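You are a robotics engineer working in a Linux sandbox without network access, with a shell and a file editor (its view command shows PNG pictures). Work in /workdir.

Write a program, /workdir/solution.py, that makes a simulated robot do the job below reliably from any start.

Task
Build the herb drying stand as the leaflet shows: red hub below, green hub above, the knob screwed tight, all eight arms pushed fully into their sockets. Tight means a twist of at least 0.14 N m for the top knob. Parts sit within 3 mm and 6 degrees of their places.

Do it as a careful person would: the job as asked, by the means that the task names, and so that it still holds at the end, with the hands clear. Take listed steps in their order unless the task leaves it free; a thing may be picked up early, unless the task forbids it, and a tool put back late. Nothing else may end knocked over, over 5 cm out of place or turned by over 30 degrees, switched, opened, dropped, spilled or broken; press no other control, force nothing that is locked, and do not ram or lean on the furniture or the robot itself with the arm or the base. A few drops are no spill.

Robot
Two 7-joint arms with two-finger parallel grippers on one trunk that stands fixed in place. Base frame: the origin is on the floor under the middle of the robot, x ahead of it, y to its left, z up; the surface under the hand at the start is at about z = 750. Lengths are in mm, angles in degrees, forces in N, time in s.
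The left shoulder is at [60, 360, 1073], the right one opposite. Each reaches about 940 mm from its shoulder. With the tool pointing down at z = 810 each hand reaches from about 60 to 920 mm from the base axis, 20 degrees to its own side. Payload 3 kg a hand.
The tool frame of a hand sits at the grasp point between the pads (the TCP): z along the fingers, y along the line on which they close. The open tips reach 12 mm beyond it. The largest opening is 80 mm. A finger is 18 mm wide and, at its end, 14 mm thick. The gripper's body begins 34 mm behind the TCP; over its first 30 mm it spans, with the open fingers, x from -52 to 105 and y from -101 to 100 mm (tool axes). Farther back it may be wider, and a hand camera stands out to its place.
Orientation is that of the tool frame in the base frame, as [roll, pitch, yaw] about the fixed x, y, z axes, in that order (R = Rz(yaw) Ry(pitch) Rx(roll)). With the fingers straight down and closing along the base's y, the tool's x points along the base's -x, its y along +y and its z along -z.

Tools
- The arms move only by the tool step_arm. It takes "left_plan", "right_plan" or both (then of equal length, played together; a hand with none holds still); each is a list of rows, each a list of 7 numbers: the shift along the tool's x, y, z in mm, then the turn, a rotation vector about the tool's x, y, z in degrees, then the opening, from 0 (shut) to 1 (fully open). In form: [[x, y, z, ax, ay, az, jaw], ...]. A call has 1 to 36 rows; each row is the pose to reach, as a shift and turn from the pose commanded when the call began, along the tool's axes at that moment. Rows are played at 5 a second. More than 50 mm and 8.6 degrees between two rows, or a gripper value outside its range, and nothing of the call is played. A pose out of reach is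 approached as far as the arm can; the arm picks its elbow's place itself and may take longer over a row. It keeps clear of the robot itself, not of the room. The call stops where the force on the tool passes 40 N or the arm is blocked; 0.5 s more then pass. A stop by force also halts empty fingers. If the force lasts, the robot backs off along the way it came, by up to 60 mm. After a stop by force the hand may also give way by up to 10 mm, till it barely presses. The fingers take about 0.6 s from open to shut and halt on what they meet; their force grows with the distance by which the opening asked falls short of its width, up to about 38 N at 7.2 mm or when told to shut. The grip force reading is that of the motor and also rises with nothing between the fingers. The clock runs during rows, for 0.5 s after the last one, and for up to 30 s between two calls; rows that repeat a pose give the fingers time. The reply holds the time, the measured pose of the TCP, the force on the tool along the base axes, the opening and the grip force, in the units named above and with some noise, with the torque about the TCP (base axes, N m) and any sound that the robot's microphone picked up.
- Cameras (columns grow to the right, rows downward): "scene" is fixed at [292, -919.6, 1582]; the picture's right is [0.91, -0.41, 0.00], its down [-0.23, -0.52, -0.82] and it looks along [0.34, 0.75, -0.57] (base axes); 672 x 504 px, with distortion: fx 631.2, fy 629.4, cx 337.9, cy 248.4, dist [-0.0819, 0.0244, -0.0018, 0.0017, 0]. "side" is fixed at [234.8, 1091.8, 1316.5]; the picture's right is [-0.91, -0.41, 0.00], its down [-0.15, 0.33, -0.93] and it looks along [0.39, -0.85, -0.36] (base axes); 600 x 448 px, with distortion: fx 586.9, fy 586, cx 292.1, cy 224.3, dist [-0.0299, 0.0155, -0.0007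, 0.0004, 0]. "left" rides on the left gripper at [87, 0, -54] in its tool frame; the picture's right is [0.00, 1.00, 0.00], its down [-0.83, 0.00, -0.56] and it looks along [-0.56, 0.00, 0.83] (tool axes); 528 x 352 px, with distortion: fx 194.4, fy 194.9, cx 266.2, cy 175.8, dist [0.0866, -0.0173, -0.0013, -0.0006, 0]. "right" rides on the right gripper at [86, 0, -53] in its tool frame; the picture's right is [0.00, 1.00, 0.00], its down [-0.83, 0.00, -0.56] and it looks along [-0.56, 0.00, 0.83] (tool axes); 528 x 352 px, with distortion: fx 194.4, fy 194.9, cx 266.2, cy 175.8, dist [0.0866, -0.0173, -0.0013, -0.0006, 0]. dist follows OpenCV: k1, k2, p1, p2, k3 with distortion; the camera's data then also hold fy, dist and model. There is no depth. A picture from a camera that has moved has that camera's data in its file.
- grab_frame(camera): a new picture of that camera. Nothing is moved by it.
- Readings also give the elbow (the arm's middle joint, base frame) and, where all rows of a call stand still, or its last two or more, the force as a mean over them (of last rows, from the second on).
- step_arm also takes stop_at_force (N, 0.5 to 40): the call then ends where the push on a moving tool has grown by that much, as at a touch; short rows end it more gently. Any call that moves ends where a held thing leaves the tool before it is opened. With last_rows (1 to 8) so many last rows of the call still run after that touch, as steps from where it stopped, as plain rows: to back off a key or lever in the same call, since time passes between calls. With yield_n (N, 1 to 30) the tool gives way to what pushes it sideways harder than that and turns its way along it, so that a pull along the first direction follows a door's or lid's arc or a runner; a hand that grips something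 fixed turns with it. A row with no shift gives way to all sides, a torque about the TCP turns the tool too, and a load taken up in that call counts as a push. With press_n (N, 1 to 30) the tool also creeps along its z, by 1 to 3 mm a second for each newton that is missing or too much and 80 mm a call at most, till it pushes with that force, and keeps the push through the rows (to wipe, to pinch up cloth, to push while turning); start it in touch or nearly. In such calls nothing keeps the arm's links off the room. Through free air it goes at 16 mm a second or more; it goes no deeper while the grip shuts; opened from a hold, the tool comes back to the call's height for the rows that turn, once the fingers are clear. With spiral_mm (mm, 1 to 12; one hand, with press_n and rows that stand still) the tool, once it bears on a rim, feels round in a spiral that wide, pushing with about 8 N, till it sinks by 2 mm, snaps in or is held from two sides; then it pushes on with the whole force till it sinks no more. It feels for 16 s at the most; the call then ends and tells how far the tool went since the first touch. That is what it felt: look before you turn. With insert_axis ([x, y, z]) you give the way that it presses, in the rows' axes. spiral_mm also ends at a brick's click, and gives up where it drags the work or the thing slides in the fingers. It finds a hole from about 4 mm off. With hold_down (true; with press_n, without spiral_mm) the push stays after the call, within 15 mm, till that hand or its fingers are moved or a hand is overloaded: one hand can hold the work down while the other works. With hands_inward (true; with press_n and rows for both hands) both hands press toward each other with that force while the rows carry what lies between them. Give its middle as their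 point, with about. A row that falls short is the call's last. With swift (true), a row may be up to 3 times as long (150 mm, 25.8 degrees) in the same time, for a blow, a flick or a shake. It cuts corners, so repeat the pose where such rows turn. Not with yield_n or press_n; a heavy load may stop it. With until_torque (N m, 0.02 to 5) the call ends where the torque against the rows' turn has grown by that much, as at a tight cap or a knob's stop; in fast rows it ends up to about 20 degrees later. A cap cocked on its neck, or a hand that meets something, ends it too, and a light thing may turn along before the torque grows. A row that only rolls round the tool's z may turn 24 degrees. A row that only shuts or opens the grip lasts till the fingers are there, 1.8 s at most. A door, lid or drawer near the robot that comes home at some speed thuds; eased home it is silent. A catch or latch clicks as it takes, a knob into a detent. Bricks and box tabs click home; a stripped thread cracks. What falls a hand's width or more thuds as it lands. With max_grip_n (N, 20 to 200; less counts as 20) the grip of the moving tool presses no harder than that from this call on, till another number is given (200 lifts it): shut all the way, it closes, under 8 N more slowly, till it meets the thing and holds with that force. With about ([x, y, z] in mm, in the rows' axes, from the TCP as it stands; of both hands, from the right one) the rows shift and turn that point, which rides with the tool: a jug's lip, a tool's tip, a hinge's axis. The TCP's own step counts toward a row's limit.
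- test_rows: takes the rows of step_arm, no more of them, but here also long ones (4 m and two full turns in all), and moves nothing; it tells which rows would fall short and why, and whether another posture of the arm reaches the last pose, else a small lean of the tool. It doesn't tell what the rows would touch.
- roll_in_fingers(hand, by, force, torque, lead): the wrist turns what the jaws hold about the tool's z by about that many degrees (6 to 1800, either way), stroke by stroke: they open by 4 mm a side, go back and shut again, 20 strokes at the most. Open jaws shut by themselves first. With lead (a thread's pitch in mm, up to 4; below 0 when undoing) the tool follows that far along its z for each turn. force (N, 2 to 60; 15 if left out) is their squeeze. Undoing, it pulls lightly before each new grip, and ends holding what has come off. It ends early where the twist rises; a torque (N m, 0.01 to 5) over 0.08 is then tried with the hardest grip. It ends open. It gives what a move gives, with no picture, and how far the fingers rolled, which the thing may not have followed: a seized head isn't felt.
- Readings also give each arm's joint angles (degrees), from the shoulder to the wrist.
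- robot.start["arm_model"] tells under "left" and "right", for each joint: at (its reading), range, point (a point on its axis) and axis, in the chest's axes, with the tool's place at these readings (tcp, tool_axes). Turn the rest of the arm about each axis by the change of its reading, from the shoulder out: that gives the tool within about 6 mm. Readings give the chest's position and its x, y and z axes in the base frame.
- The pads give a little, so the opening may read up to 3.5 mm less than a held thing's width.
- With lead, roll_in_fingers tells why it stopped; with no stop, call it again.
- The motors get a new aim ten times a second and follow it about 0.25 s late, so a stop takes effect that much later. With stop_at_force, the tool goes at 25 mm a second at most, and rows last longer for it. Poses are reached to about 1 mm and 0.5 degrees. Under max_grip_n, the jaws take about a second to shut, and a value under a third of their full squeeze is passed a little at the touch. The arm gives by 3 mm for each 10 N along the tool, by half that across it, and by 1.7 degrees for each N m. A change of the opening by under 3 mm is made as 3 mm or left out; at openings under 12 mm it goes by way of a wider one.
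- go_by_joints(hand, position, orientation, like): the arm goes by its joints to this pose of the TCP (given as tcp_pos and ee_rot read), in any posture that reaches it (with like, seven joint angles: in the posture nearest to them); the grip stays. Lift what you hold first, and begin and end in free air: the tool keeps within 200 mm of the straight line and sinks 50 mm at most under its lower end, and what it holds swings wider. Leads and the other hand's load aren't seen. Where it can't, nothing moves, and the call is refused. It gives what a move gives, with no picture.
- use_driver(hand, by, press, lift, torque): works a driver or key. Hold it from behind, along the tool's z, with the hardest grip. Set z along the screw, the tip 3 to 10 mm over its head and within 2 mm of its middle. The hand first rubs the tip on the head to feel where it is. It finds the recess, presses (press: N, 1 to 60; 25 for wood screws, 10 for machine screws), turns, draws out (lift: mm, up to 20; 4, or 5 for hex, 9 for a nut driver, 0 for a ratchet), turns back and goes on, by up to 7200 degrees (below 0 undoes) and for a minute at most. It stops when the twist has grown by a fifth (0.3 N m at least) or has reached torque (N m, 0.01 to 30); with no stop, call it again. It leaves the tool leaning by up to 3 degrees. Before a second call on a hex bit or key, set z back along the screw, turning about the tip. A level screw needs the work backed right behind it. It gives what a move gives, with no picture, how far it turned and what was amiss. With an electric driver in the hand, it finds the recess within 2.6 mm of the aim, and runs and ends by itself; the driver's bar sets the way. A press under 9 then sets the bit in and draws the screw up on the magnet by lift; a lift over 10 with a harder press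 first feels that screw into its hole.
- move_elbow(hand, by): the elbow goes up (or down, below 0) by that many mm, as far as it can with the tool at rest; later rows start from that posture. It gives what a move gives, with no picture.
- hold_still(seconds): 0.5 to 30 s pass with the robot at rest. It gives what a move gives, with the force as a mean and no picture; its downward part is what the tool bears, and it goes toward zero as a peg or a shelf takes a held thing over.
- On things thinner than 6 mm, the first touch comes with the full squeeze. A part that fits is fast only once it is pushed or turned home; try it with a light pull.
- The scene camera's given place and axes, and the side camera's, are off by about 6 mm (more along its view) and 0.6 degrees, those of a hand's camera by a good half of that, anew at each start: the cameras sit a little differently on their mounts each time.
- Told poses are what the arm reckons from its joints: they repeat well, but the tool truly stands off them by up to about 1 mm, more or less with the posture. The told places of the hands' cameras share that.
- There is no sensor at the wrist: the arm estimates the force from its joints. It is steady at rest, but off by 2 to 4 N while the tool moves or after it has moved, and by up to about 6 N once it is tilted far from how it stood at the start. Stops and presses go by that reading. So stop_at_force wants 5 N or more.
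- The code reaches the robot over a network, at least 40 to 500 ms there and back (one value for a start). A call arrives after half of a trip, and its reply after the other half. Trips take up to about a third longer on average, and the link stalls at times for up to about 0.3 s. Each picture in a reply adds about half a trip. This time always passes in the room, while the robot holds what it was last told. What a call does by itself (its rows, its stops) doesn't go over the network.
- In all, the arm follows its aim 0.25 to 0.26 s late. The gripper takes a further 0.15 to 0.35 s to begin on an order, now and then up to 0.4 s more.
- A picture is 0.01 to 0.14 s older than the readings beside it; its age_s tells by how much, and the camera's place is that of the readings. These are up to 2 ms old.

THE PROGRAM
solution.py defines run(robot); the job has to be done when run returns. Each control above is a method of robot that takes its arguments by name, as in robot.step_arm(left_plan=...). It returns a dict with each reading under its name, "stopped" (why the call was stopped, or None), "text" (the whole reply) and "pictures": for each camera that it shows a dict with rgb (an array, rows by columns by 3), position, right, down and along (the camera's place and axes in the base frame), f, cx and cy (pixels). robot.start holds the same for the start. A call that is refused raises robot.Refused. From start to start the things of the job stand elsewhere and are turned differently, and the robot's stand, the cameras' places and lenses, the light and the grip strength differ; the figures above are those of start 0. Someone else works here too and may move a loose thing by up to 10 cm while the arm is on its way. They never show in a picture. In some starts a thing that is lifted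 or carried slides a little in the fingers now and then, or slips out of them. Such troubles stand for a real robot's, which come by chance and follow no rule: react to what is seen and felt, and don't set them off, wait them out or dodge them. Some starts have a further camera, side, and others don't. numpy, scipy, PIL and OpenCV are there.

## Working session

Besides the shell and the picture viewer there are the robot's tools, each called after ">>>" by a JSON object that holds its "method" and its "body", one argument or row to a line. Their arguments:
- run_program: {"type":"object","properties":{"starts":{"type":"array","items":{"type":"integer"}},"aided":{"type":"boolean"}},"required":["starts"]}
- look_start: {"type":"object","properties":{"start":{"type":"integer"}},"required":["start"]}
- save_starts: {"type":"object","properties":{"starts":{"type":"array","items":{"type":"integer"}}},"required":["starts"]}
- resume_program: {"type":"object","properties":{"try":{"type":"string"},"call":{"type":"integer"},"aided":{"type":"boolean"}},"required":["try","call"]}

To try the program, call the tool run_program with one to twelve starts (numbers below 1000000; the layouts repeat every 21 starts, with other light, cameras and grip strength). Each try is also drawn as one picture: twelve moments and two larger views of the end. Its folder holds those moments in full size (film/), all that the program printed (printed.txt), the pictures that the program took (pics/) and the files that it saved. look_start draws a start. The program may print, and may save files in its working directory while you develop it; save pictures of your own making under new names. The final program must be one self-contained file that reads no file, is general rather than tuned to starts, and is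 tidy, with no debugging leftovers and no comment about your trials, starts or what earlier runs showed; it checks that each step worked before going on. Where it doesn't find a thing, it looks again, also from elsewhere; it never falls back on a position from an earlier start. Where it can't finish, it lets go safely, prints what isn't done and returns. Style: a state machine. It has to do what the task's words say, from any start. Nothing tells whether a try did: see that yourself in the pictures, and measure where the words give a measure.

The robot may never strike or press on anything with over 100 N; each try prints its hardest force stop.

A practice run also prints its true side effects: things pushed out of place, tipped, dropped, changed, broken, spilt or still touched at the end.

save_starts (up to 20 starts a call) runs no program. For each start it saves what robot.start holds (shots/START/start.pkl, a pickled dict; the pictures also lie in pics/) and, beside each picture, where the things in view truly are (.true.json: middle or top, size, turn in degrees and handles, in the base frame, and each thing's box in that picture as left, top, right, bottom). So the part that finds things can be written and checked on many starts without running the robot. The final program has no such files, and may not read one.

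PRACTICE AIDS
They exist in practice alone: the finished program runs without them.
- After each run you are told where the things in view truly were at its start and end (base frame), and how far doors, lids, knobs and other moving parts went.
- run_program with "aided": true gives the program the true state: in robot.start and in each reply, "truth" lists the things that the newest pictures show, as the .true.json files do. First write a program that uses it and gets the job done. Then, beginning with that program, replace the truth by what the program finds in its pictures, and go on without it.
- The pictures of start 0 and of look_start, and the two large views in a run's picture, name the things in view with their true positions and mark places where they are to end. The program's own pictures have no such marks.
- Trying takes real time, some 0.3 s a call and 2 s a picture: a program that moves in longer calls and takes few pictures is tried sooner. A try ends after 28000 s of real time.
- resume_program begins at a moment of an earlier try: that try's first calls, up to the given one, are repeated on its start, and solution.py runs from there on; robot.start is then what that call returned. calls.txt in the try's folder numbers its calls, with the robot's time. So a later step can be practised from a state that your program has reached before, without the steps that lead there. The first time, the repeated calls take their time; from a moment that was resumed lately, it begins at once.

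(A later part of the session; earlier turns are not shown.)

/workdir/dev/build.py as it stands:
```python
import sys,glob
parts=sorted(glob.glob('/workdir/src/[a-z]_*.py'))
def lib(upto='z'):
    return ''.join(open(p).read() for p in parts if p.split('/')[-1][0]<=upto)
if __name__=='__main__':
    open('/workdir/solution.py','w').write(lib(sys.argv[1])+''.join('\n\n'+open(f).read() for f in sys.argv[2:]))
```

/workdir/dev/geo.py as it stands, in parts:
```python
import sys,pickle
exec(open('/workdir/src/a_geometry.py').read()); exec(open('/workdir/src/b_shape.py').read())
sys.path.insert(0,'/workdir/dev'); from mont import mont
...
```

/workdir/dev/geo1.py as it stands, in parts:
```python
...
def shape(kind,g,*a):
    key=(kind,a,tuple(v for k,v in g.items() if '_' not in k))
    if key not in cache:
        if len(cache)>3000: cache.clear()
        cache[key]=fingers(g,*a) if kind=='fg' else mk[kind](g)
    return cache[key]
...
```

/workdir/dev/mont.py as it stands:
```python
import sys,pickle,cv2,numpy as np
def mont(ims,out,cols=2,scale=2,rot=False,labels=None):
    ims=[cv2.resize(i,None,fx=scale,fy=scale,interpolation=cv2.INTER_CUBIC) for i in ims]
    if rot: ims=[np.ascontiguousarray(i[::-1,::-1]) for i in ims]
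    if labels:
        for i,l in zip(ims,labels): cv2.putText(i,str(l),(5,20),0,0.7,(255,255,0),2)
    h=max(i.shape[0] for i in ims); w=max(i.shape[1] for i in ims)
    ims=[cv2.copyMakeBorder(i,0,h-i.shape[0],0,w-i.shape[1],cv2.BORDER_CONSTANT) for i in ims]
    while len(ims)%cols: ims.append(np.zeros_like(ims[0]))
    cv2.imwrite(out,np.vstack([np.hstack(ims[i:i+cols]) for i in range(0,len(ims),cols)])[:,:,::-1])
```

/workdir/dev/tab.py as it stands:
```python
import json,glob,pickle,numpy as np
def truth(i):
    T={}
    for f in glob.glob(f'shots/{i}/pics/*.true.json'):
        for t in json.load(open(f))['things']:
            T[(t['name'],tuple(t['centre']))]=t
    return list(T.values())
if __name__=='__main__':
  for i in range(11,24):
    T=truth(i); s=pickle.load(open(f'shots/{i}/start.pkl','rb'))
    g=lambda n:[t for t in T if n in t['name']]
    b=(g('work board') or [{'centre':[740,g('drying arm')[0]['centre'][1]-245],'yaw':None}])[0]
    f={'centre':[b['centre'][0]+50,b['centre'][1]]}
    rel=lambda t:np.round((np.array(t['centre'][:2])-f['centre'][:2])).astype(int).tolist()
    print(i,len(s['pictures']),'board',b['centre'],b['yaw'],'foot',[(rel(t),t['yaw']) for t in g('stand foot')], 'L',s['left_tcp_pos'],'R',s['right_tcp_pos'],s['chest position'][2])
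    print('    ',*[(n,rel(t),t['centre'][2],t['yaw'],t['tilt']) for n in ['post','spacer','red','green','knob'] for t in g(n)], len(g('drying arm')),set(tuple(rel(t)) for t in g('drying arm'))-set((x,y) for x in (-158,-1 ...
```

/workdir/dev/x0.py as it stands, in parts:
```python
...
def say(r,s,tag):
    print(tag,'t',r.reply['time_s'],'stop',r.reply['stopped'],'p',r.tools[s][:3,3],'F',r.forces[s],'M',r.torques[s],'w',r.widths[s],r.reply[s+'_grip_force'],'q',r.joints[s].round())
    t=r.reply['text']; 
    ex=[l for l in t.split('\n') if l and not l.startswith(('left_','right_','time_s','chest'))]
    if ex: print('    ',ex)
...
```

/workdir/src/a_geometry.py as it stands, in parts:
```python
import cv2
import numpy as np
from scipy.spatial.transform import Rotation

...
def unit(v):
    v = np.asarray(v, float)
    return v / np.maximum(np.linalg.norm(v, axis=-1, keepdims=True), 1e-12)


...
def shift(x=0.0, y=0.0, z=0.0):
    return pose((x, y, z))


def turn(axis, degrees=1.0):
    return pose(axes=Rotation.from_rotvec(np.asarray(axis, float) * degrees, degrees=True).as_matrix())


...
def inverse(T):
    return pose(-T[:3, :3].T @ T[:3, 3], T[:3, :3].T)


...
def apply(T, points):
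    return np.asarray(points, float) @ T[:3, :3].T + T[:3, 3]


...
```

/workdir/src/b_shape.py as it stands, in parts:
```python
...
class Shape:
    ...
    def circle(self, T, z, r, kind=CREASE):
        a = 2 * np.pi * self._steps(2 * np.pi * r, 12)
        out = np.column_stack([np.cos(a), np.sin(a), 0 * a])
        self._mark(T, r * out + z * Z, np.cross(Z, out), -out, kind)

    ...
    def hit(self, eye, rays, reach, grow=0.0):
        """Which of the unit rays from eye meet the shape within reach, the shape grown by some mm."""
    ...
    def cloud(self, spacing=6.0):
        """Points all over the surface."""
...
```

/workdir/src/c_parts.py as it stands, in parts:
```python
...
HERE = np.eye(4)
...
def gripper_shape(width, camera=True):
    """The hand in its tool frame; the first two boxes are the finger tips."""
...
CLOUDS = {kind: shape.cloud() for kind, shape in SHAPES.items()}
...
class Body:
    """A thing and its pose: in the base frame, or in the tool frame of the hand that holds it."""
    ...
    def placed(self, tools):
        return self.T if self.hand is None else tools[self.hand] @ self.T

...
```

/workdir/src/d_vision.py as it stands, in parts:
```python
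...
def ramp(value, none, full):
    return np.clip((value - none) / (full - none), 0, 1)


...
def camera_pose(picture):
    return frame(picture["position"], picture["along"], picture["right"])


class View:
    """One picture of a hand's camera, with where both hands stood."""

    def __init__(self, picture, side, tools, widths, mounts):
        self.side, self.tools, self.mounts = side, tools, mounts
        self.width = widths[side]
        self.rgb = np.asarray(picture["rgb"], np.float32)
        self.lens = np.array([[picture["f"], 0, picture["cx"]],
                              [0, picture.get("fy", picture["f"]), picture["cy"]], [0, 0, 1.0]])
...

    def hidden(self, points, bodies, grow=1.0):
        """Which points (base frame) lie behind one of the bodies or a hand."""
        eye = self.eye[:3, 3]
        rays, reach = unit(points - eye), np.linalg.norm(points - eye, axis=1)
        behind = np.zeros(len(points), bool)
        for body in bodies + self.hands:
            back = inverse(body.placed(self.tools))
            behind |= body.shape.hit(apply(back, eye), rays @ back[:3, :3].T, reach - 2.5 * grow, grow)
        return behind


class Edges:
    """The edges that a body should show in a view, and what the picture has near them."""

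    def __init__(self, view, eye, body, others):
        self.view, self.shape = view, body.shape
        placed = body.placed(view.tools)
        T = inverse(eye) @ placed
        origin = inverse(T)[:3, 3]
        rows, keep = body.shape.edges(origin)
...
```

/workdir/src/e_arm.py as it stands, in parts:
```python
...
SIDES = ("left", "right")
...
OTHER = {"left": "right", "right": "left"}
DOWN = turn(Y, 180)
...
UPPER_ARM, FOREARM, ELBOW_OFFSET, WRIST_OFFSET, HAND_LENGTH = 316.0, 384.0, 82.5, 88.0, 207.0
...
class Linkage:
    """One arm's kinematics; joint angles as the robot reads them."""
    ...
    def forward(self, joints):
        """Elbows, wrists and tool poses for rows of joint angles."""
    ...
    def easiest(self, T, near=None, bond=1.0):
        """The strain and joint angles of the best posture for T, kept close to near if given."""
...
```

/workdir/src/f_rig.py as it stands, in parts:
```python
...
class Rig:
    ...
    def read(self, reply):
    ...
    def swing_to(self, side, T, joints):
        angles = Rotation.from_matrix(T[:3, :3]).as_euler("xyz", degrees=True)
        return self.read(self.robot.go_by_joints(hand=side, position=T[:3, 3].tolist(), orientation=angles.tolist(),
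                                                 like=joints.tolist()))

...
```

>>> {"method": "run_program", "body": {
  "starts": [13],
  "aided": true
}}

```text
start 13: the program crashed; ended at 17 s after 13 calls; force stops 0; side effects: ht post is still touched; picture: runs/007_start13/film.png
truly, at the start (base frame, mm): herb stand post middle [850.0, 241.0, 782.0], turned 147.0 degrees; hub spacer middle [655.0, 40.0, 774.0], turned -90.0 degrees; drying arm middle [770.0, 245.0, 773.0], turned 0.0 degrees; drying arm middle [724.0, 245.0, 773.0], turned 0.0 degrees; drying arm middle [678.0, 245.0, 773.0], turned 0.0 degrees; drying arm middle [632.0, 245.0, 773.0], turned 0.0 degrees; red hub middle [635.0, -114.0, 772.0], turned 85.0 degrees; drying arm middle [770.0, -245.0, 773.0], turned 0.0 degrees; drying arm middle [724.0, -245.0, 773.0], turned 0.0 degrees; drying arm middle [678.0, -245.0, 773.0], turned 0.0 degrees; drying arm middle [632.0, -245.0, 773.0], turned 0.0 degrees; green hub middle [752.0, -367.0, 772.0], turned 161.0 degrees; top knob middle [719.0, -149.0, 775.0], turned 85.0 degrees; herb stand work board middle [740.0, 0.0, 765.0], turned -90.0 degrees; herb stand foot middle [790.0, 0.0, 773.0], turned -90.0 degrees
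truly, at the end (base frame, mm): herb stand post middle [789.0, 2.0, 911.0], turned -90.0 degrees; hub spacer middle [655.0, 40.0, 774.0], turned -90.0 degrees; drying arm middle [770.0, 245.0, 773.0], turned 0.0 degrees; drying arm middle [724.0, 245.0, 773.0], turned 0.0 degrees; drying arm middle [678.0, 245.0, 773.0], turned 0.0 degrees; drying arm middle [632.0, 245.0, 773.0], turned 0.0 degrees; red hub middle [635.0, -114.0, 772.0], turned 85.0 degrees; drying arm middle [770.0, -245.0, 773.0], turned 0.0 degrees; drying arm middle [724.0, -245.0, 773.0], turned 0.0 degrees; drying arm middle [678.0, -245.0, 773.0], turned 0.0 degrees; drying arm middle [632.0, -245.0, 773.0], turned 0.0 degrees; green hub middle [752.0, -367.0, 772.0], turned 161.0 degrees; top knob middle [719.0, -149.0, 775.0], turned 85.0 degrees; herb stand foot middle [790.0, 0.0, 773.0], turned -90.0 degrees; herb stand work board middle [740.0, 0.0, 765.0], turned -90.0 degrees; herb stand leaflet middle [1092.0, 49.0, 883.0], turned -101.0 degrees
swing left 0.4 [13. 49. -7. 85.  5. 29. 96.]
swung t 3.4 stop None p [828.4 263.8 848.5] F [-0.2 -2.1 -0.7] M [ 0.18 -0.04 -0.08] w 80.1 0.0 q [14. 49. -7. 85.  6. 29. 95.]
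   err [-0.3  -0.01  0.08  0.1  -0.   -0.  ]
fit post 0.92 229 [ 0.38 -0.38 -0.68 -0.16 -0.07  0.56]
at t 7.0 stop None p [849.7 264.5 783.7] F [-1.  -1.8  3.2] M [ 0.15  0.01 -0.14] w 49.8 0.1 q [12. 60. -7. 74.  6. 28. 95.]
     ["left joints allow a turn about the tool's z of: [330.0, -40.0]"]
at t 7.8 stop None p [850.  264.4 783.8] F [-5.6  0.   7.2] M [ 0.26  0.31 -0.19] w 50.7 1.1 q [12. 60. -7. 74.  6. 28. 95.]
     ["left joints allow a turn about the tool's z of: [330.0, -40.0]"]
shut t 9.6 stop None p [850.8 264.1 780.4] F [-0.3 -0.4  1.3] M [ 0.05 -0.05 -0.12] w 21.6 21.6 q [12. 60. -7. 74.  6. 27. 95.]
     ["left joints allow a turn about the tool's z of: [330.0, -40.0]"]
up t 11.0 stop None p [850.1 263.9 841.9] F [-0.8 -0.8 -0.4] M [ 0.02 -0.05 -0.03] w 21.6 21.6 q [13. 53. -8. 77.  6. 31. 94.]
     ["left joints allow a turn about the tool's z of: [330.0, -40.0]"]
fit post 0.79 104 [-1.23  1.44 -0.68 -0.36  0.04  0.67]
turned t 14.9 stop None p [791.4  40.3 963.3] F [ 3.9 -1.7  1.4] M [ 0.33  0.8  -0.42] w 21.6 22.2 q [-28.  69.  62.  86.  67.  33.  43.]
     ["left joints allow a turn about the tool's z of: [280.0, -70.0]"]
over t 16.6 stop None p [789.6  -0.3 888. ] F [ 3.2 -0.8  2.4] M [ 0.48  0.8  -0.31] w 21.6 21.7 q [-20.  78.  60.  78.  67.  34.  38.]
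     ["left joints allow a turn about the tool's z of: [260.0, -80.0]"]
fit post 0.84 105 [ 0.02  0.45  0.29  0.03 -0.03  0.81]
Traceback (most recent call last):
  File "solution.py", line 750, in run
    swing(r,'right',C@inverse(r.mounts['right']))
    ~~~~~^^^^^^^^^^^^^^^^^^^^^^^^^^^^^^^^^^^^^^^^
  File "solution.py", line 722, in swing
    c,q=r.links[s].easiest(T,r.joints[s] if near else None,.1); print('swing',s,round(c,2),q.round()); r.swing_to(s,T,q); say(r,s,'swung'); print('   err',between(T,r.tools[s]))
                                                                                           ^^^^^^^
AttributeError: 'NoneType' object has no attribute 'round'
```

```bash
cd /workdir; cat > /tmp/l.py <<'E'
import sys; sys.path.insert(0,'dev')
from tab import *
names=set()
for i in range(21):
    T=truth(i); g=lambda n:[t for t in T if n in t['name']]
    names|={t['name'] for t in T}
    fy=g('drying arm')[0]['centre'][1]; fy=[f for f in (50,0,-50,-100,-150) if abs(abs(fy-f)-245)<2][0]
    print(i,fy,[(t['centre'],t.get('size'),t['yaw'],t.get('tilt')) for t in g('leaflet')],*[(n,t['centre'],t['yaw'],t['tilt']) for n in ['red','green','knob','spacer'] for t in g(n)])
print(names)
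print(truth(0)[0])
E
python3 /tmp/l.py; python3 - <<'E'
import sys; sys.path.insert(0,'/workdir/dev')
from mont import *
import pickle
ims=[pickle.load(open(f'/workdir/shots/{i}/start.pkl','rb'))['pictures']['scene']['rgb'] for i in range(1,13)]
mont(ims,'/tmp/a.png',4,0.75,labels=range(1,13))
E
```

```text
0 50 [] ('red', [878.0, -111.0, 772.0], 135.0, 0) ('green', [874.0, -289.0, 772.0], -46.0, 0) ('knob', [660.0, -70.0, 775.0], -78.0, 0) ('spacer', [606.0, 18.0, 774.0], -37.0, 0)
1 -50 [] ('red', [739.0, -167.0, 772.0], 87.0, 0) ('green', [901.0, -289.0, 769.0], 2.0, 22) ('knob', [826.0, -144.0, 775.0], -149.0, 0) ('spacer', [645.0, -20.0, 774.0], -124.0, 0)
2 -50 [] ('red', [860.0, -181.0, 772.0], 141.0, 0) ('green', [870.0, -326.0, 772.0], 2.0, 0) ('knob', [678.0, -87.0, 775.0], 136.0, 0) ('spacer', [624.0, 5.0, 774.0], -104.0, 0)
3 -100 [] ('red', [838.0, -250.0, 772.0], -45.0, 0) ('green', [884.0, -424.0, 772.0], -106.0, 0) ('knob', [667.0, -154.0, 775.0], -166.0, 0) ('spacer', [612.0, -74.0, 774.0], 168.0, 0)
4 -50 [] ('red', [900.0, -201.0, 769.0], -30.0, 23) ('green', [882.0, -345.0, 772.0], -83.0, 0) ('knob', [733.0, -149.0, 775.0], 138.0, 0) ('spacer', [610.0, -2.0, 774.0], -74.0, 0)
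5 -150 [] ('red', [838.0, -300.0, 772.0], -45.0, 0) ('green', [908.0, -440.0, 767.0], 16.0, 16) ('knob', [679.0, -287.0, 775.0], 159.0, 0) ('spacer', [616.0, -152.0, 774.0], 54.0, 0)
6 0 [] ('red', [903.0, -122.0, 768.0], 83.0, 19) ('green', [854.0, -308.0, 772.0], 56.0, 0) ('knob', [682.0, -138.0, 775.0], -9.0, 0) ('spacer', [659.0, -6.0, 774.0], -29.0, 0)
7 50 [] ('red', [658.0, -23.0, 772.0], 117.0, 0) ('green', [837.0, -295.0, 772.0], 29.0, 0) ('knob', [908.0, 85.0, 766.0], 142.0, 0) ('spacer', [638.0, 70.0, 774.0], -172.0, 0)
8 50 [] ('red', [858.0, -90.0, 772.0], 159.0, 0) ('green', [902.0, -226.0, 769.0], 122.0, 20) ('knob', [662.0, -91.0, 775.0], -34.0, 0) ('spacer', [630.0, 47.0, 774.0], 47.0, 0)
9 -50 [] ('red', [838.0, -200.0, 772.0], -45.0, 0) ('green', [889.0, -356.0, 772.0], -25.0, 0) ('knob', [691.0, -141.0, 775.0], -64.0, 0) ('spacer', [643.0, -23.0, 774.0], 6.0, 0)
10 -50 [] ('red', [843.0, -174.0, 772.0], -18.0, 0) ('green', [888.0, -347.0, 772.0], -63.0, 0) ('knob', [649.0, -120.0, 775.0], 28.0, 0) ('spacer', [607.0, -62.0, 774.0], -23.0, 0)
11 -150 [] ('red', [903.0, -272.0, 768.0], 179.0, 19) ('green', [847.0, -455.0, 772.0], 167.0, 0) ('knob', [721.0, -274.0, 775.0], 52.0, 0) ('spacer', [617.0, -138.0, 774.0], -120.0, 0)
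12 -50 [] ('red', [880.0, -184.0, 772.0], 80.0, 0) ('green', [856.0, -390.0, 772.0], -94.0, 0) ('knob', [637.0, -118.0, 775.0], 102.0, 0) ('spacer', [617.0, -47.0, 774.0], -42.0, 0)
13 0 [] ('red', [635.0, -114.0, 772.0], 85.0, 0) ('green', [752.0, -367.0, 772.0], 161.0, 0) ('knob', [719.0, -149.0, 775.0], 85.0, 0) ('spacer', [655.0, 40.0, 774.0], -90.0, 0)
14 0 [] ('red', [877.0, -150.0, 772.0], 158.0, 0) ('green', [851.0, -286.0, 772.0], -124.0, 0) ('knob', [750.0, -103.0, 775.0], 180.0, 0) ('spacer', [649.0, 7.0, 774.0], 171.0, 0)
15 -100 [] ('red', [838.0, -250.0, 772.0], -45.0, 0) ('green', [911.0, -418.0, 765.0], 80.0, 8) ('knob', [691.0, -231.0, 775.0], 174.0, 0) ('spacer', [648.0, -136.0, 774.0], -112.0, 0)
16 -100 [] ('red', [838.0, -250.0, 772.0], -45.0, 0) ('green', [866.0, -404.0, 772.0], 57.0, 0) ('knob', [682.0, -60.0, 775.0], 159.0, 0) ('spacer', [627.0, -41.0, 774.0], 92.0, 0)
17 0 [] ('red', [881.0, -142.0, 772.0], -113.0, 0) ('green', [839.0, -357.0, 772.0], -96.0, 0) ('knob', [774.0, -118.0, 775.0], -139.0, 0) ('spacer', [673.0, 58.0, 774.0], 105.0, 0)
18 -50 [] ('red', [881.0, -191.0, 772.0], -96.0, 0) ('green', [867.0, -416.0, 772.0], -130.0, 0) ('knob', [667.0, -117.0, 775.0], -145.0, 0) ('spacer', [610.0, -62.0, 774.0], -38.0, 0)
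19 50 [] ('red', [845.0, -91.0, 772.0], -157.0, 0) ('green', [906.0, -268.0, 768.0], -26.0, 18) ('knob', [687.0, -84.0, 775.0], 31.0, 0) ('spacer', [616.0, 56.0, 774.0], 5.0, 0)
20 0 [] ('red', [878.0, -159.0, 772.0], -162.0, 0) ('green', [859.0, -318.0, 772.0], -13.0, 0) ('knob', [640.0, -112.0, 775.0], 54.0, 0) ('spacer', [643.0, -15.0, 774.0], 65.0, 0)
{'hub spacer', 'herb stand work board', 'herb stand foot', 'red hub', 'green hub', 'top knob', 'drying arm', 'herb stand post'}
{'name': 'herb stand post', 'centre': [850.0, 291.0, 782.0], 'size': [30.0, 30.0, 221.0], 'yaw': 158.0, 'tilt': 90, 'foot_top_z': [767.0, 797.0], 'box': [227, 250, 322, 264]}
```

View /tmp/a.png

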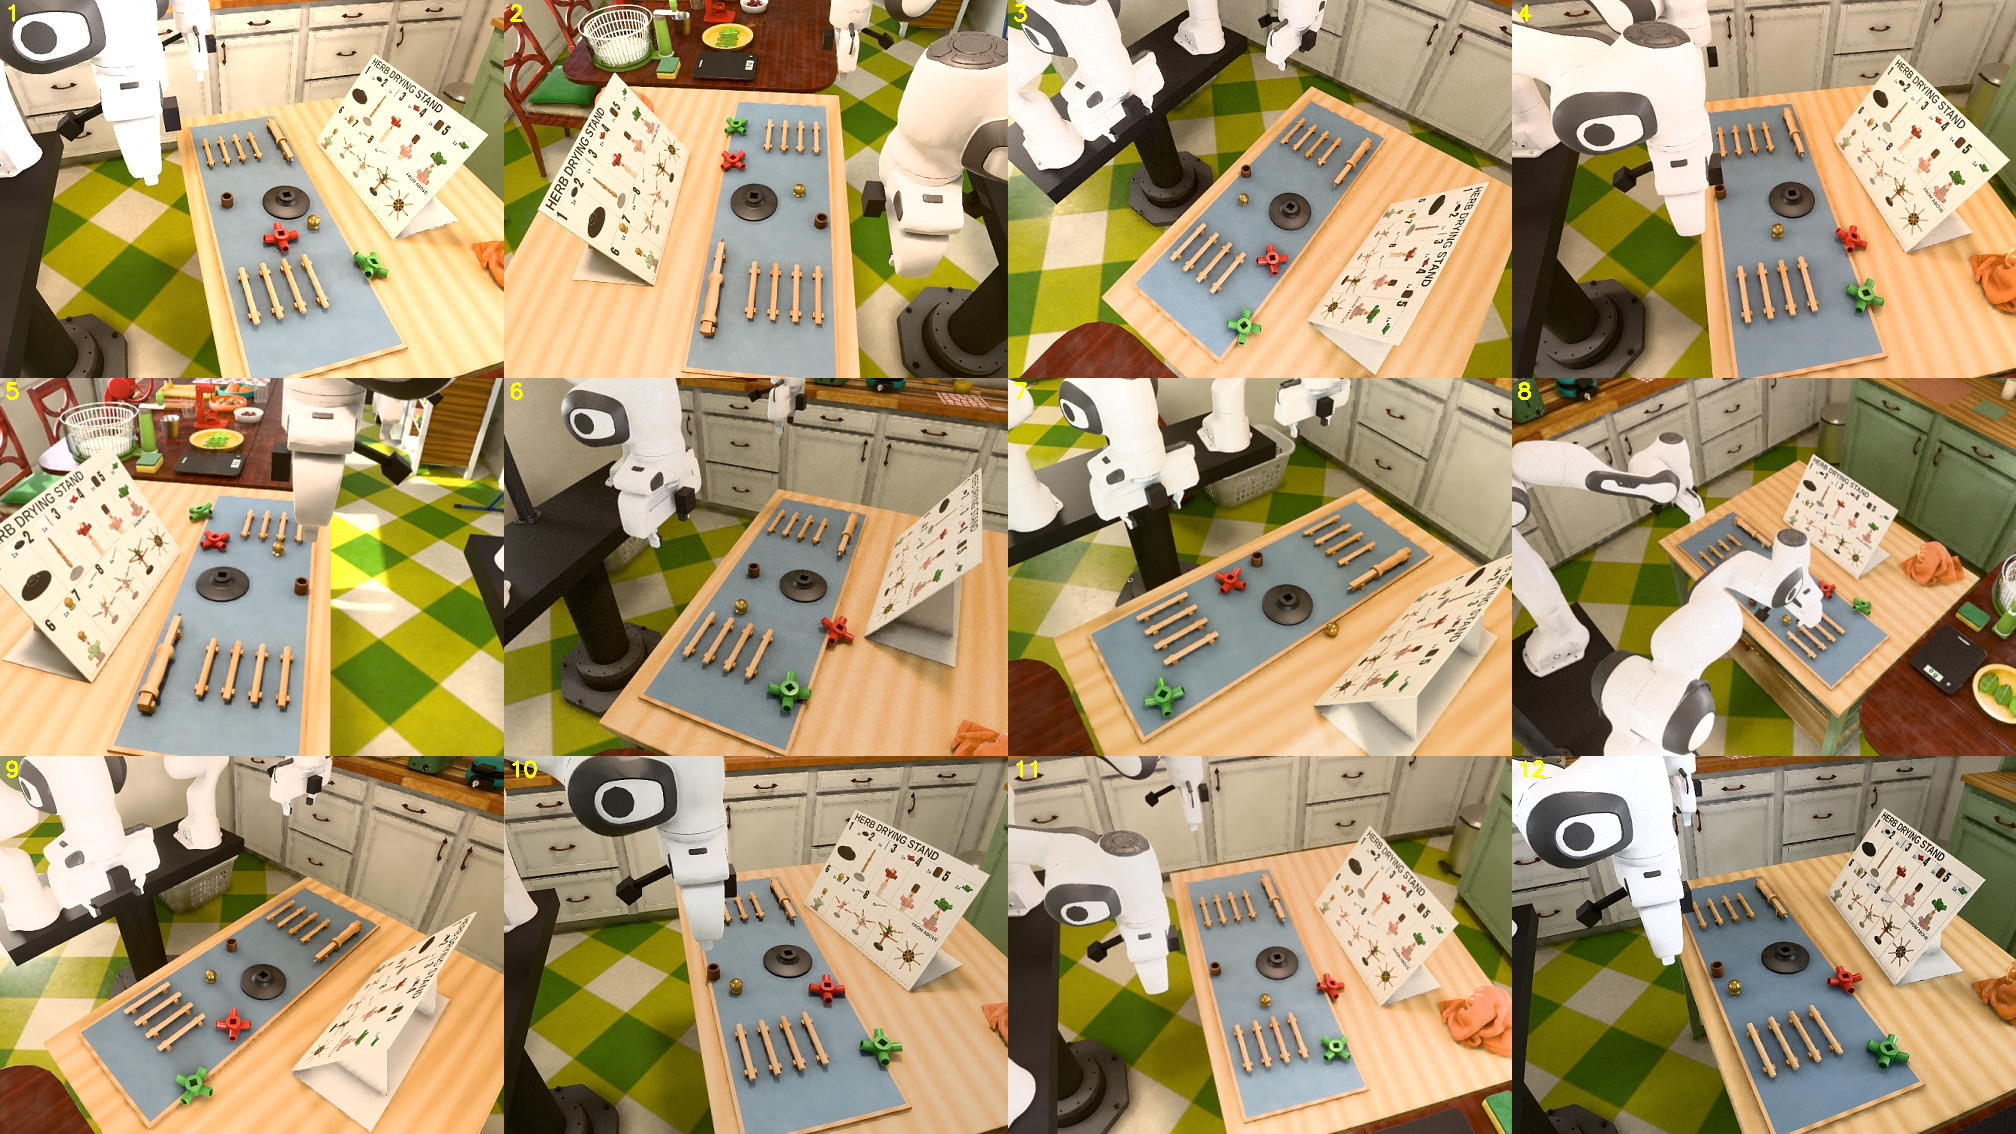

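```bash
cd /workdir; cat > src/g_room.py <<'E'


# ----------------------------------------------------------------------------
# Free space: clearances, ways and places to look from
# ----------------------------------------------------------------------------

CORNERS = np.array([(i, j, k) for i in (-1, 1) for j in (-1, 1) for k in (-1, 1)], float)
HAND_CLOUD = gripper_shape(60).cloud(16.0)
BALL_RADII = np.array([48, 48, 50, 62, 78, 72, 65, 65, 70.0])


def arm_balls(link, joints):
    """Centres of balls that cover an arm from the back of the hand to the elbow."""
    elbow, wrist, tool = (v[0] for v in link.forward(joints))
    return np.vstack([apply(tool, np.outer((-150, -190, -225), Z)), wrist + np.outer(np.linspace(0, 1, 6), elbow - wrist)])


class Board:
    """The work board: it lies along the base's axes, and the leaflet leans back behind it."""
    THICKNESS = 9.0

    def __init__(self, low, high, top):
        self.low, self.high, self.top = np.asarray(low, float), np.asarray(high, float), top

    def inside(self, points):
        """How far points lie inside the board's outline."""
        return np.minimum(points[..., :2] - self.low, self.high - points[..., :2]).min(-1)

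    def height(self, points):
        return self.top - self.THICKNESS * (self.inside(points) < -2)

    def gap(self, points):
        over = points[:, 2] - self.height(points)
        before = self.high[0] + 65 + 0.5 * (points[:, 2] - self.top) - points[:, 0]
        beside = np.abs(points[:, 1] - (self.low[1] + self.high[1]) / 2) - 280
        return np.minimum(over, np.maximum(before, beside))


class Space:
    """The room as one hand meets it."""

    def __init__(self, rig, board, side, bodies, other_arm=True):
        self.link, self.board, other = rig.links[side], board, OTHER[side]
        fixed = [b for b in bodies if b.hand is None or (b.hand == other and other_arm)]
        clouds = [apply(b.placed(rig.tools), CLOUDS[b.kind]) for b in fixed]
        self.points = np.vstack(clouds + [apply(rig.tools[other], HAND_CLOUD) if other_arm else 1e4 * Z])
        self.tree = cKDTree(self.points)
        self.balls = arm_balls(rig.links[other], rig.joints[other]) + (0 if other_arm else 1e4)
        self.load = np.vstack([apply(b.T, CLOUDS[b.kind][::3]) for b in bodies if b.hand == side] + [np.zeros((0, 3))])

    def hand_gap(self, T, width):
        """The hand's least distance from anything; the body counts as a little bigger than it is."""
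        boxes = hand_boxes(round(width))
        centres, halves = boxes[:, :3], boxes[:, 12:] + 3.0 * (np.arange(len(boxes)) >= 6)[:, None]
        gap = self.board.gap(apply(T, (centres[:, None] + CORNERS * halves[:, None]).reshape(-1, 3))).min()
        near = self.tree.query_ball_point(apply(T, -70 * Z), 190)
        points = apply(inverse(T), np.vstack([self.points[near], self.balls]))
        beyond = np.abs(points[:, None] - centres) - halves
        distance = (np.linalg.norm(np.maximum(beyond, 0), axis=2) + np.minimum(beyond.max(2), 0)).min(1)
        distance[len(near):] -= BALL_RADII + 10
        return min(gap, distance.min(), 50.0)

    def arm_gap(self, joints):
        balls = arm_balls(self.link, joints)
        apart = np.linalg.norm(balls[:, None] - self.balls, axis=2) - BALL_RADII - 10
        return np.min(np.min([self.tree.query(balls)[0], self.board.gap(balls), apart.min(1)], 0) - BALL_RADII)

    def load_gap(self, T):
        if not len(self.load):
            return np.inf
        points = apply(T, self.load)
        apart = np.linalg.norm(points[:, None] - self.balls, axis=2) - BALL_RADII
        return min(self.tree.query(points, distance_upper_bound=60)[0].min() - 4, self.board.gap(points).min(), apart.min())

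    def gap(self, joints, width):
        T = self.link.forward(joints)[2][0]
        return min(self.hand_gap(T, width), self.arm_gap(joints), self.load_gap(T))

    def clear(self, stops, width, margin):
        """Whether a way through postures keeps the margin; at its ends it may be as near as they are."""
        ends = [min(self.gap(q, width), margin) - 2 for q in (stops[0], stops[-1])]
        way = np.vstack([np.linspace(a, b, 2 + int(np.abs(b - a) @ JOINT_LEVERS / 25))[1:] for a, b in zip(stops, stops[1:])])
        gone = np.cumsum(np.abs(np.diff(np.vstack([stops[0], way]), axis=0)) @ JOINT_LEVERS)
        wanted = np.minimum(np.minimum(ends[0] + 0.08 * gone, ends[1] + 0.08 * (gone[-1] - gone)), margin)
        order = np.argsort(np.arange(len(way)) * 0.618 % 1)
        return all(self.gap(way[k], width) >= wanted[k] for k in order)

    def route(self, start, goal, width):
        """Postures through which the joints take the arm clear of everything to goal, or None."""
        def moved(joints, offset):
            return self.link.easiest(shift(*offset) @ self.link.forward(joints)[2][0], joints, 4.0)[1]

        ways = [[]]
        middle = (start + goal) / 2
        aside = np.sign(self.link.shoulder[1])
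        for offset in ((0, 0, 60), (-40, 0, 120), (-110, 40 * aside, 80), (-90, 0, 200), (-30, 110 * aside, 90),
                       (-200, 100 * aside, 160), (-180, 0, 280)):
            a, m, b = (moved(q, offset) for q in (start, middle, goal))
            ways += [way for way in ([m], [a], [b], [a, b], [a, m, b]) if all(q is not None for q in way)]
        ways = [[start] + way + [goal] for way in ways]
        ways.sort(key=lambda way: np.sum(np.abs(np.diff(way, axis=0)) @ JOINT_LEVERS) + 100 * len(way))
        for margin in (28, 14):
            for way in ways:
                if self.clear(way, width, margin):
                    return way[1:]
        return None


JOINT_LEVERS = np.radians([700, 700, 350, 450, 220, 240, 130])   # mm that the hand may go for a degree of each joint


@lru_cache(maxsize=None)
def hand_boxes(width):
    return gripper_shape(width).boxes


def vantage(rig, space, side, points, bodies, wish=None, distance=(105, 170), extra=0):
    """A tool pose and posture from which the hand's camera has a good view of points, or None.

    wish rates the way from the points to the camera: the lower, the better."""
    dice = np.random.default_rng(extra)
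    target, link, mount = points.mean(0), rig.links[side], rig.mounts[side]
    hands = [Body("hand", HERE, s, gripper_shape(rig.widths[s], s != side)) for s in SIDES]
    options = []
    for yaw, slant, lean, u, v, far in dice.uniform((-180, -180, 0, -0.8, -0.6, distance[0]),
                                                    (180, 180, 1, 0.8, 0.25, distance[1]), (1500, 6)):
        T = turn(turn(Z, slant)[:3, 0], 65 * lean) @ turn(Z, yaw) @ DOWN
        T[:3, 3] = target - apply(T @ mount, far * unit((u, v, 1)))
        eye = T @ mount
        seen = apply(inverse(eye), points)
        outside = np.mean((np.abs(seen[:, 0]) > 1.12 * seen[:, 2]) | (np.abs(seen[:, 1]) > 0.78 * seen[:, 2]))
        reach = np.linalg.norm(apply(T, -HAND_LENGTH * Z) - link.shoulder)
        if reach < 795 and T[2, 3] > space.board.top + 35:
            cost = 8 * outside + 0.6 * u * u + (far - distance[0]) / 70 + 0.4 * lean ** 2
            options.append((cost + (wish(unit(eye[:3, 3] - target)) if wish else 0), T))
    options.sort(key=lambda option: option[0])
    best = (np.inf, None, None)
    for cost, T in options[:400]:
        if cost > best[0]:
            break
        gap = space.hand_gap(T, rig.widths[side])
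        strain, joints = link.easiest(T, rig.joints[side], 0.12) if gap > 14 else (np.inf, None)
        if cost + strain > best[0] or joints is None:
            continue
        gap = min(gap, space.arm_gap(joints), space.load_gap(T))
        covered = behind((T @ mount)[:3, 3], points, bodies + hands, {**rig.tools, side: T}, 2.0).mean()
        cost += strain + 6 * covered + 2 * ramp(gap, 35, 14)
        if gap > 14 and cost < best[0]:
            best = cost, T, joints
    return None if best[1] is None else best[1:]
E
python3 - <<'E'
import re
p='/workdir/src/d_vision.py'; s=open(p).read()
old=s[s.index('    def hidden(self'):s.index('class Edges')]
new='''    def hidden(self, points, bodies):
        return behind(self.eye[:3, 3], points, bodies + self.hands, self.tools, 1.0)


'''
s=s.replace(old,new)
s=s.replace('''class View:''','''def behind(eye, points, bodies, tools, grow):
    """Which points (base frame) one of the bodies, grown by some mm, hides from eye."""
    rays, reach = unit(points - eye), np.linalg.norm(points - eye, axis=1)
    found = np.zeros(len(points), bool)
    for body in bodies:
        back = inverse(body.placed(tools))
        found |= body.shape.hit(apply(back, eye), rays @ back[:3, :3].T, reach - 2.5 * grow, grow)
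    return found


class View:''')
open(p,'w').write(s)
p='/workdir/src/a_geometry.py'; s=open(p).read()
s=s.replace('import cv2\nimport numpy as np\n','from functools import lru_cache\n\nimport cv2\nimport numpy as np\nfrom scipy.spatial import cKDTree\n')
open(p,'w').write(s)
E
python3 - <<'E'
import sys; sys.path.insert(0,'/workdir/dev')
from mont import *
import pickle
L=pickle.load(open('/workdir/runs/006_start13/log.pkl','rb'))
mont([L[i][3]['rgb'] for i in (30,34,37,39)],'/tmp/a.png',2,2,rot=True)
E
```

```text
(no output)
```

View /tmp/a.png

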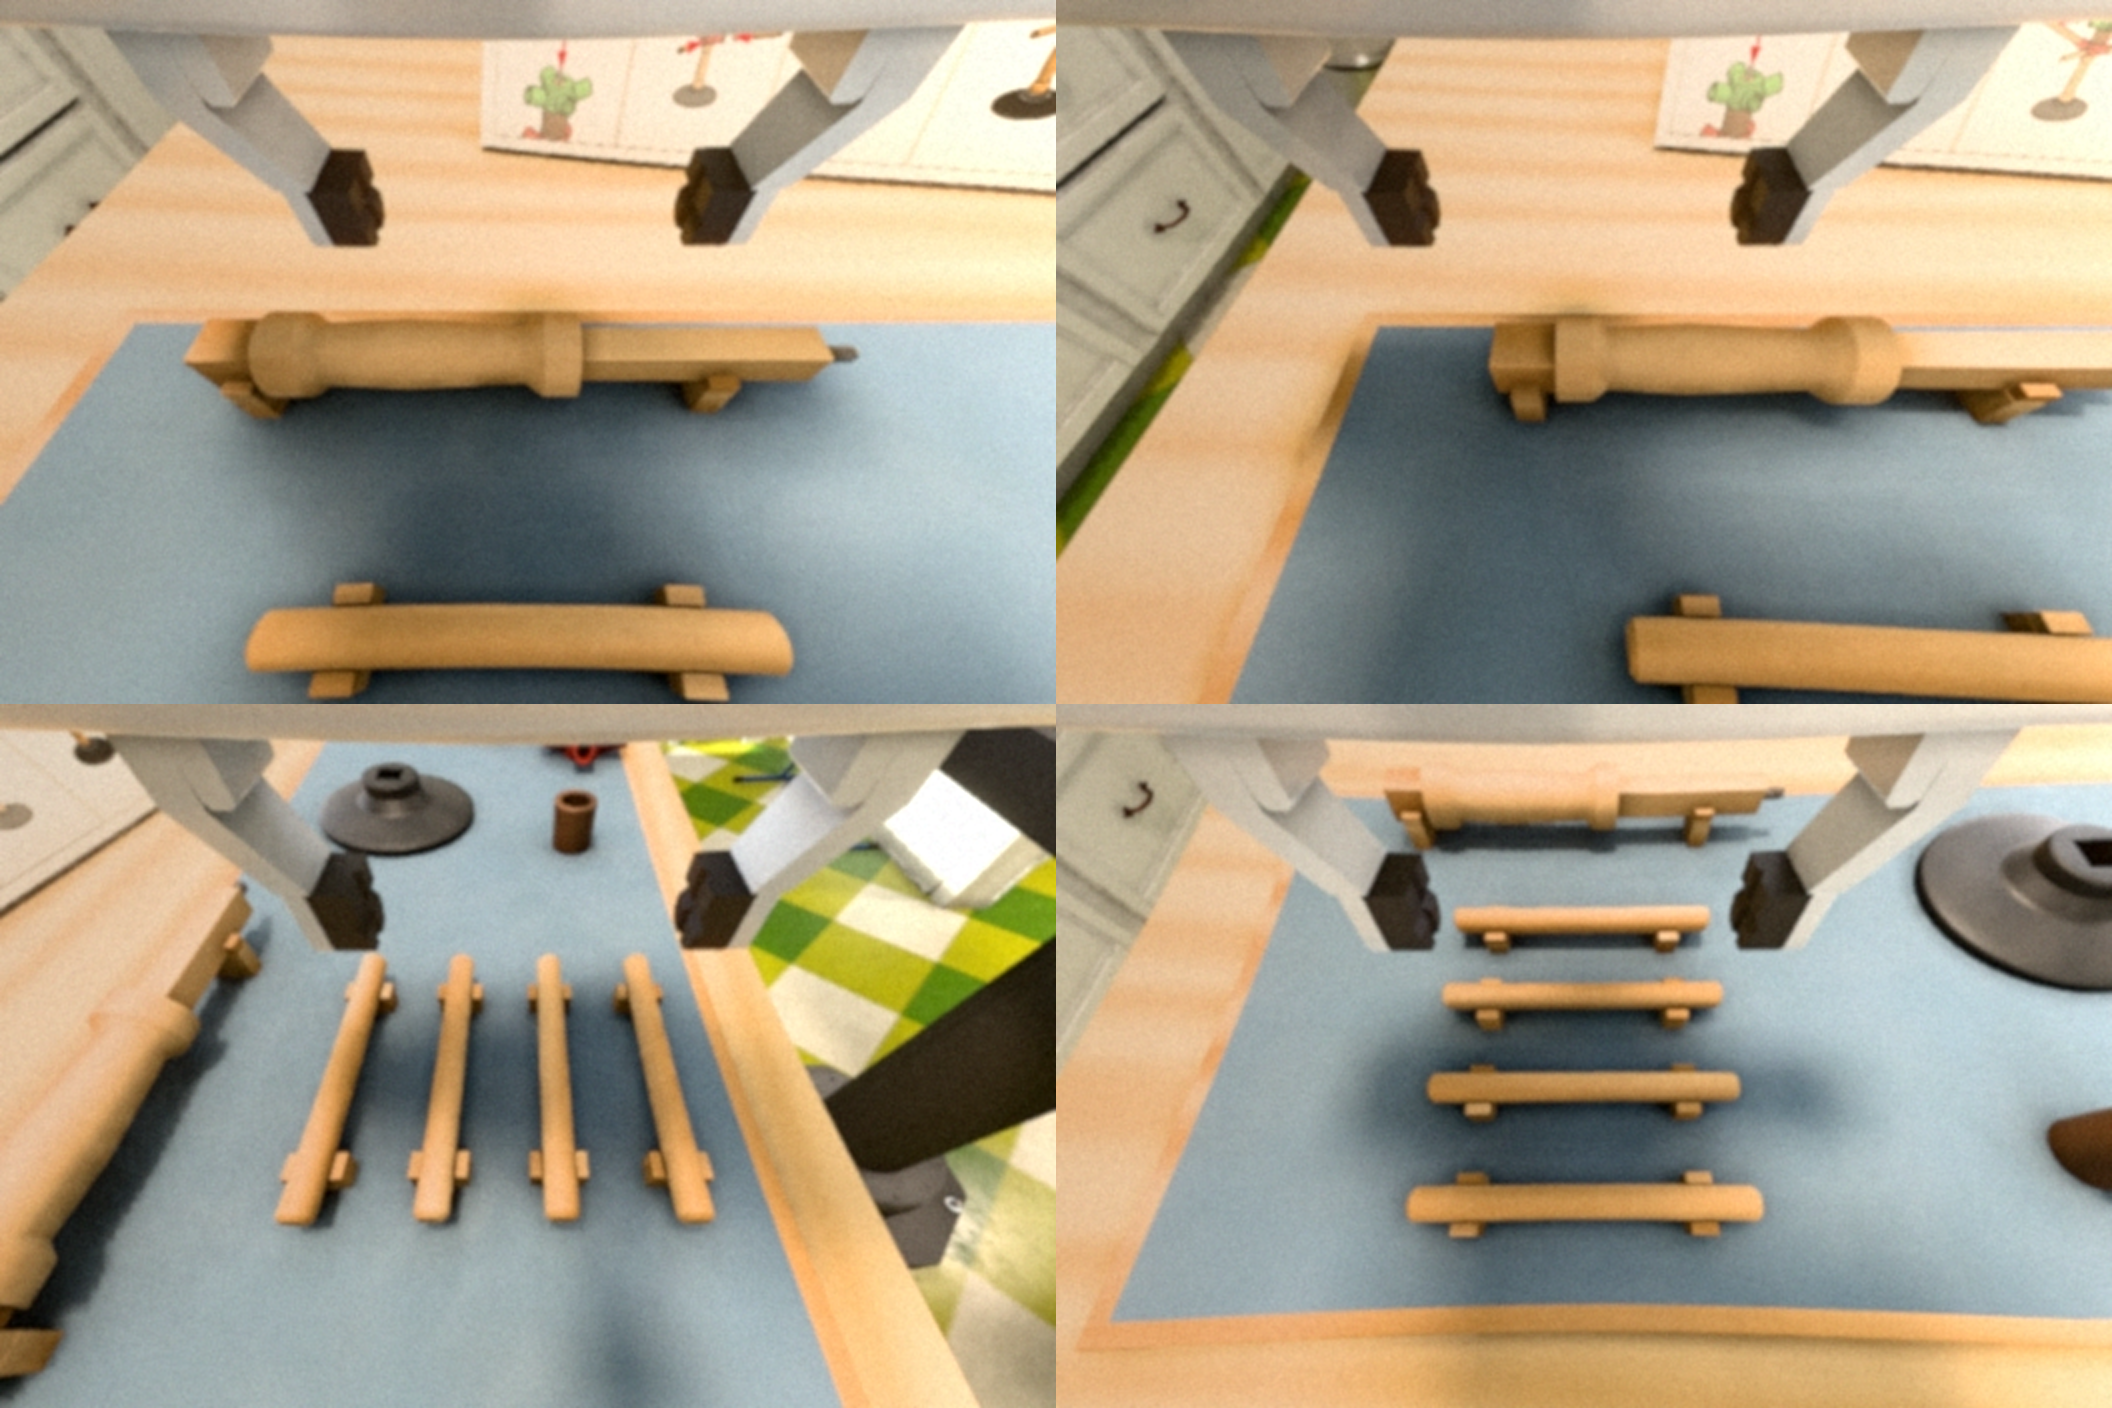

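```bash
cd /workdir; cat > dev/x2.py <<'E'
def run(robot):
    r=Rig(robot)
    q0=r.joints['left'].copy()
    T=shift(760,-20,1000)@turn(Z,20)@turn(Y,-70)@turn(Z,60)@DOWN
    c,q=r.links['left'].easiest(T)
    r.swing_to('left',T,q); say(r,'left','x'); print(q0,q)
    pickle.dump((q0,q,robot.start['pictures']['scene'],robot.start['chest position']),open('q.pkl','wb'))
E
python3 dev/build.py g dev/x0.py dev/x2.py
```

```text
(no output)
```

>>> {"method": "run_program", "body": {
  "starts": [0],
  "aided": true
}}

```text
start 0: the program ran to its end; ended at 5 s after 1 calls; force stops 0; side effects: none; picture: runs/008_start0/film.png
truly, at the start (base frame, mm): herb stand post middle [850.0, 291.0, 782.0], turned 158.0 degrees; hub spacer middle [606.0, 18.0, 774.0], turned -37.0 degrees; drying arm middle [770.0, 295.0, 773.0], turned 0.0 degrees; drying arm middle [724.0, 295.0, 773.0], turned 0.0 degrees; drying arm middle [678.0, 295.0, 773.0], turned 0.0 degrees; drying arm middle [632.0, 295.0, 773.0], turned 0.0 degrees; red hub middle [878.0, -111.0, 772.0], turned 135.0 degrees; drying arm middle [770.0, -195.0, 773.0], turned 0.0 degrees; drying arm middle [724.0, -195.0, 773.0], turned 0.0 degrees; drying arm middle [678.0, -195.0, 773.0], turned 0.0 degrees; drying arm middle [632.0, -195.0, 773.0], turned 0.0 degrees; green hub middle [874.0, -289.0, 772.0], turned -46.0 degrees; top knob middle [660.0, -70.0, 775.0], turned -78.0 degrees; herb stand work board middle [740.0, 50.0, 765.0], turned -90.0 degrees; herb stand foot middle [790.0, 50.0, 773.0], turned -90.0 degrees
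truly, at the end (base frame, mm): herb stand post middle [850.0, 291.0, 782.0], turned 158.0 degrees; hub spacer middle [606.0, 18.0, 774.0], turned -37.0 degrees; drying arm middle [770.0, 295.0, 773.0], turned 0.0 degrees; drying arm middle [724.0, 295.0, 773.0], turned 0.0 degrees; drying arm middle [678.0, 295.0, 773.0], turned 0.0 degrees; drying arm middle [632.0, 295.0, 773.0], turned 0.0 degrees; red hub middle [878.0, -111.0, 772.0], turned 135.0 degrees; drying arm middle [770.0, -195.0, 773.0], turned 0.0 degrees; drying arm middle [724.0, -195.0, 773.0], turned 0.0 degrees; drying arm middle [678.0, -195.0, 773.0], turned 0.0 degrees; drying arm middle [632.0, -195.0, 773.0], turned 0.0 degrees; green hub middle [874.0, -289.0, 772.0], turned -46.0 degrees; top knob middle [660.0, -70.0, 775.0], turned -78.0 degrees; herb stand foot middle [790.0, 50.0, 773.0], turned -90.0 degrees; herb stand work board middle [740.0, 50.0, 765.0], turned -90.0 degrees; herb stand leaflet middle [1082.0, 70.0, 883.0], turned -85.0 degrees
x t 5.4 stop None p [759.8 -20.4 999.8] F [-0.4  0.   2.4] M [-0.11 -0.08 -0.17] w 79.9 0.0 q [  34.   39.    2.   86.  -93.   52. -180.]
[  6.  -10.8   5.2 139.1   1.3  51.8  10.4] [  34.61   39.38    2.14   85.77  -92.6    52.2  -180.5 ]
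```

```bash
cd /workdir; ls runs/008_start0/film; cat > /tmp/f.py <<'E'
import sys,pickle,glob
sys.path.insert(0,'/workdir/dev')
from build import lib
exec(lib('g')); from mont import mont
q0,q1,pic,ch=pickle.load(open('/workdir/runs/008_start0/q.pkl','rb'))
L=Linkage('left',ch)
e,w,T=L.forward(np.linspace(q0,q1,60))
def pr(P):
    Q=apply(inverse(camera_pose(pic)),P); K=np.array([[pic['f'],0,pic['cx']],[0,pic['fy'],pic['cy']],[0,0,1]])
    return cv2.projectPoints(Q,np.zeros(3),np.zeros(3),K,np.array(pic['dist']))[0][:,0]
ims=[]
for f in sorted(glob.glob('/workdir/runs/008_start0/film/*'))[:12]:
    im=cv2.imread(f)[:,:,::-1].copy(); print(f,im.shape)
    k=im.shape[1]/pic['rgb'].shape[1]
    for P,c in ((T[:,:3,3],(255,0,0)),(np.array([apply(t,(88,0,-58)) for t in T]),(0,0,255)),(np.linspace(T[0,:3,3],T[-1,:3,3],30),(0,255,0))):
        for p in pr(P): cv2.circle(im,tuple((p*k).round().astype(int)),1,c,-1)
    ims.append(im)
mont(ims,'/tmp/a.png',4,500/ims[0].shape[1])
E
python3 /tmp/f.py
```

```text
00_0s.png
01_0s.png
02_0s.png
03_5s.png
04_5s.png
05_5s.png
06_5s.png
07_5s.png
08_5s.png
09_5s.png
10_5s.png
11_5s.png
/workdir/runs/008_start0/film/00_0s.png (400, 640, 3)
/workdir/runs/008_start0/film/01_0s.png (400, 640, 3)
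/workdir/runs/008_start0/film/02_0s.png (400, 640, 3)
/workdir/runs/008_start0/film/03_5s.png (400, 640, 3)
/workdir/runs/008_start0/film/04_5s.png (400, 640, 3)
/workdir/runs/008_start0/film/05_5s.png (400, 640, 3)
/workdir/runs/008_start0/film/06_5s.png (400, 640, 3)
/workdir/runs/008_start0/film/07_5s.png (400, 640, 3)
/workdir/runs/008_start0/film/08_5s.png (400, 640, 3)
/workdir/runs/008_start0/film/09_5s.png (400, 640, 3)
/workdir/runs/008_start0/film/10_5s.png (400, 640, 3)
/workdir/runs/008_start0/film/11_5s.png (400, 640, 3)
```

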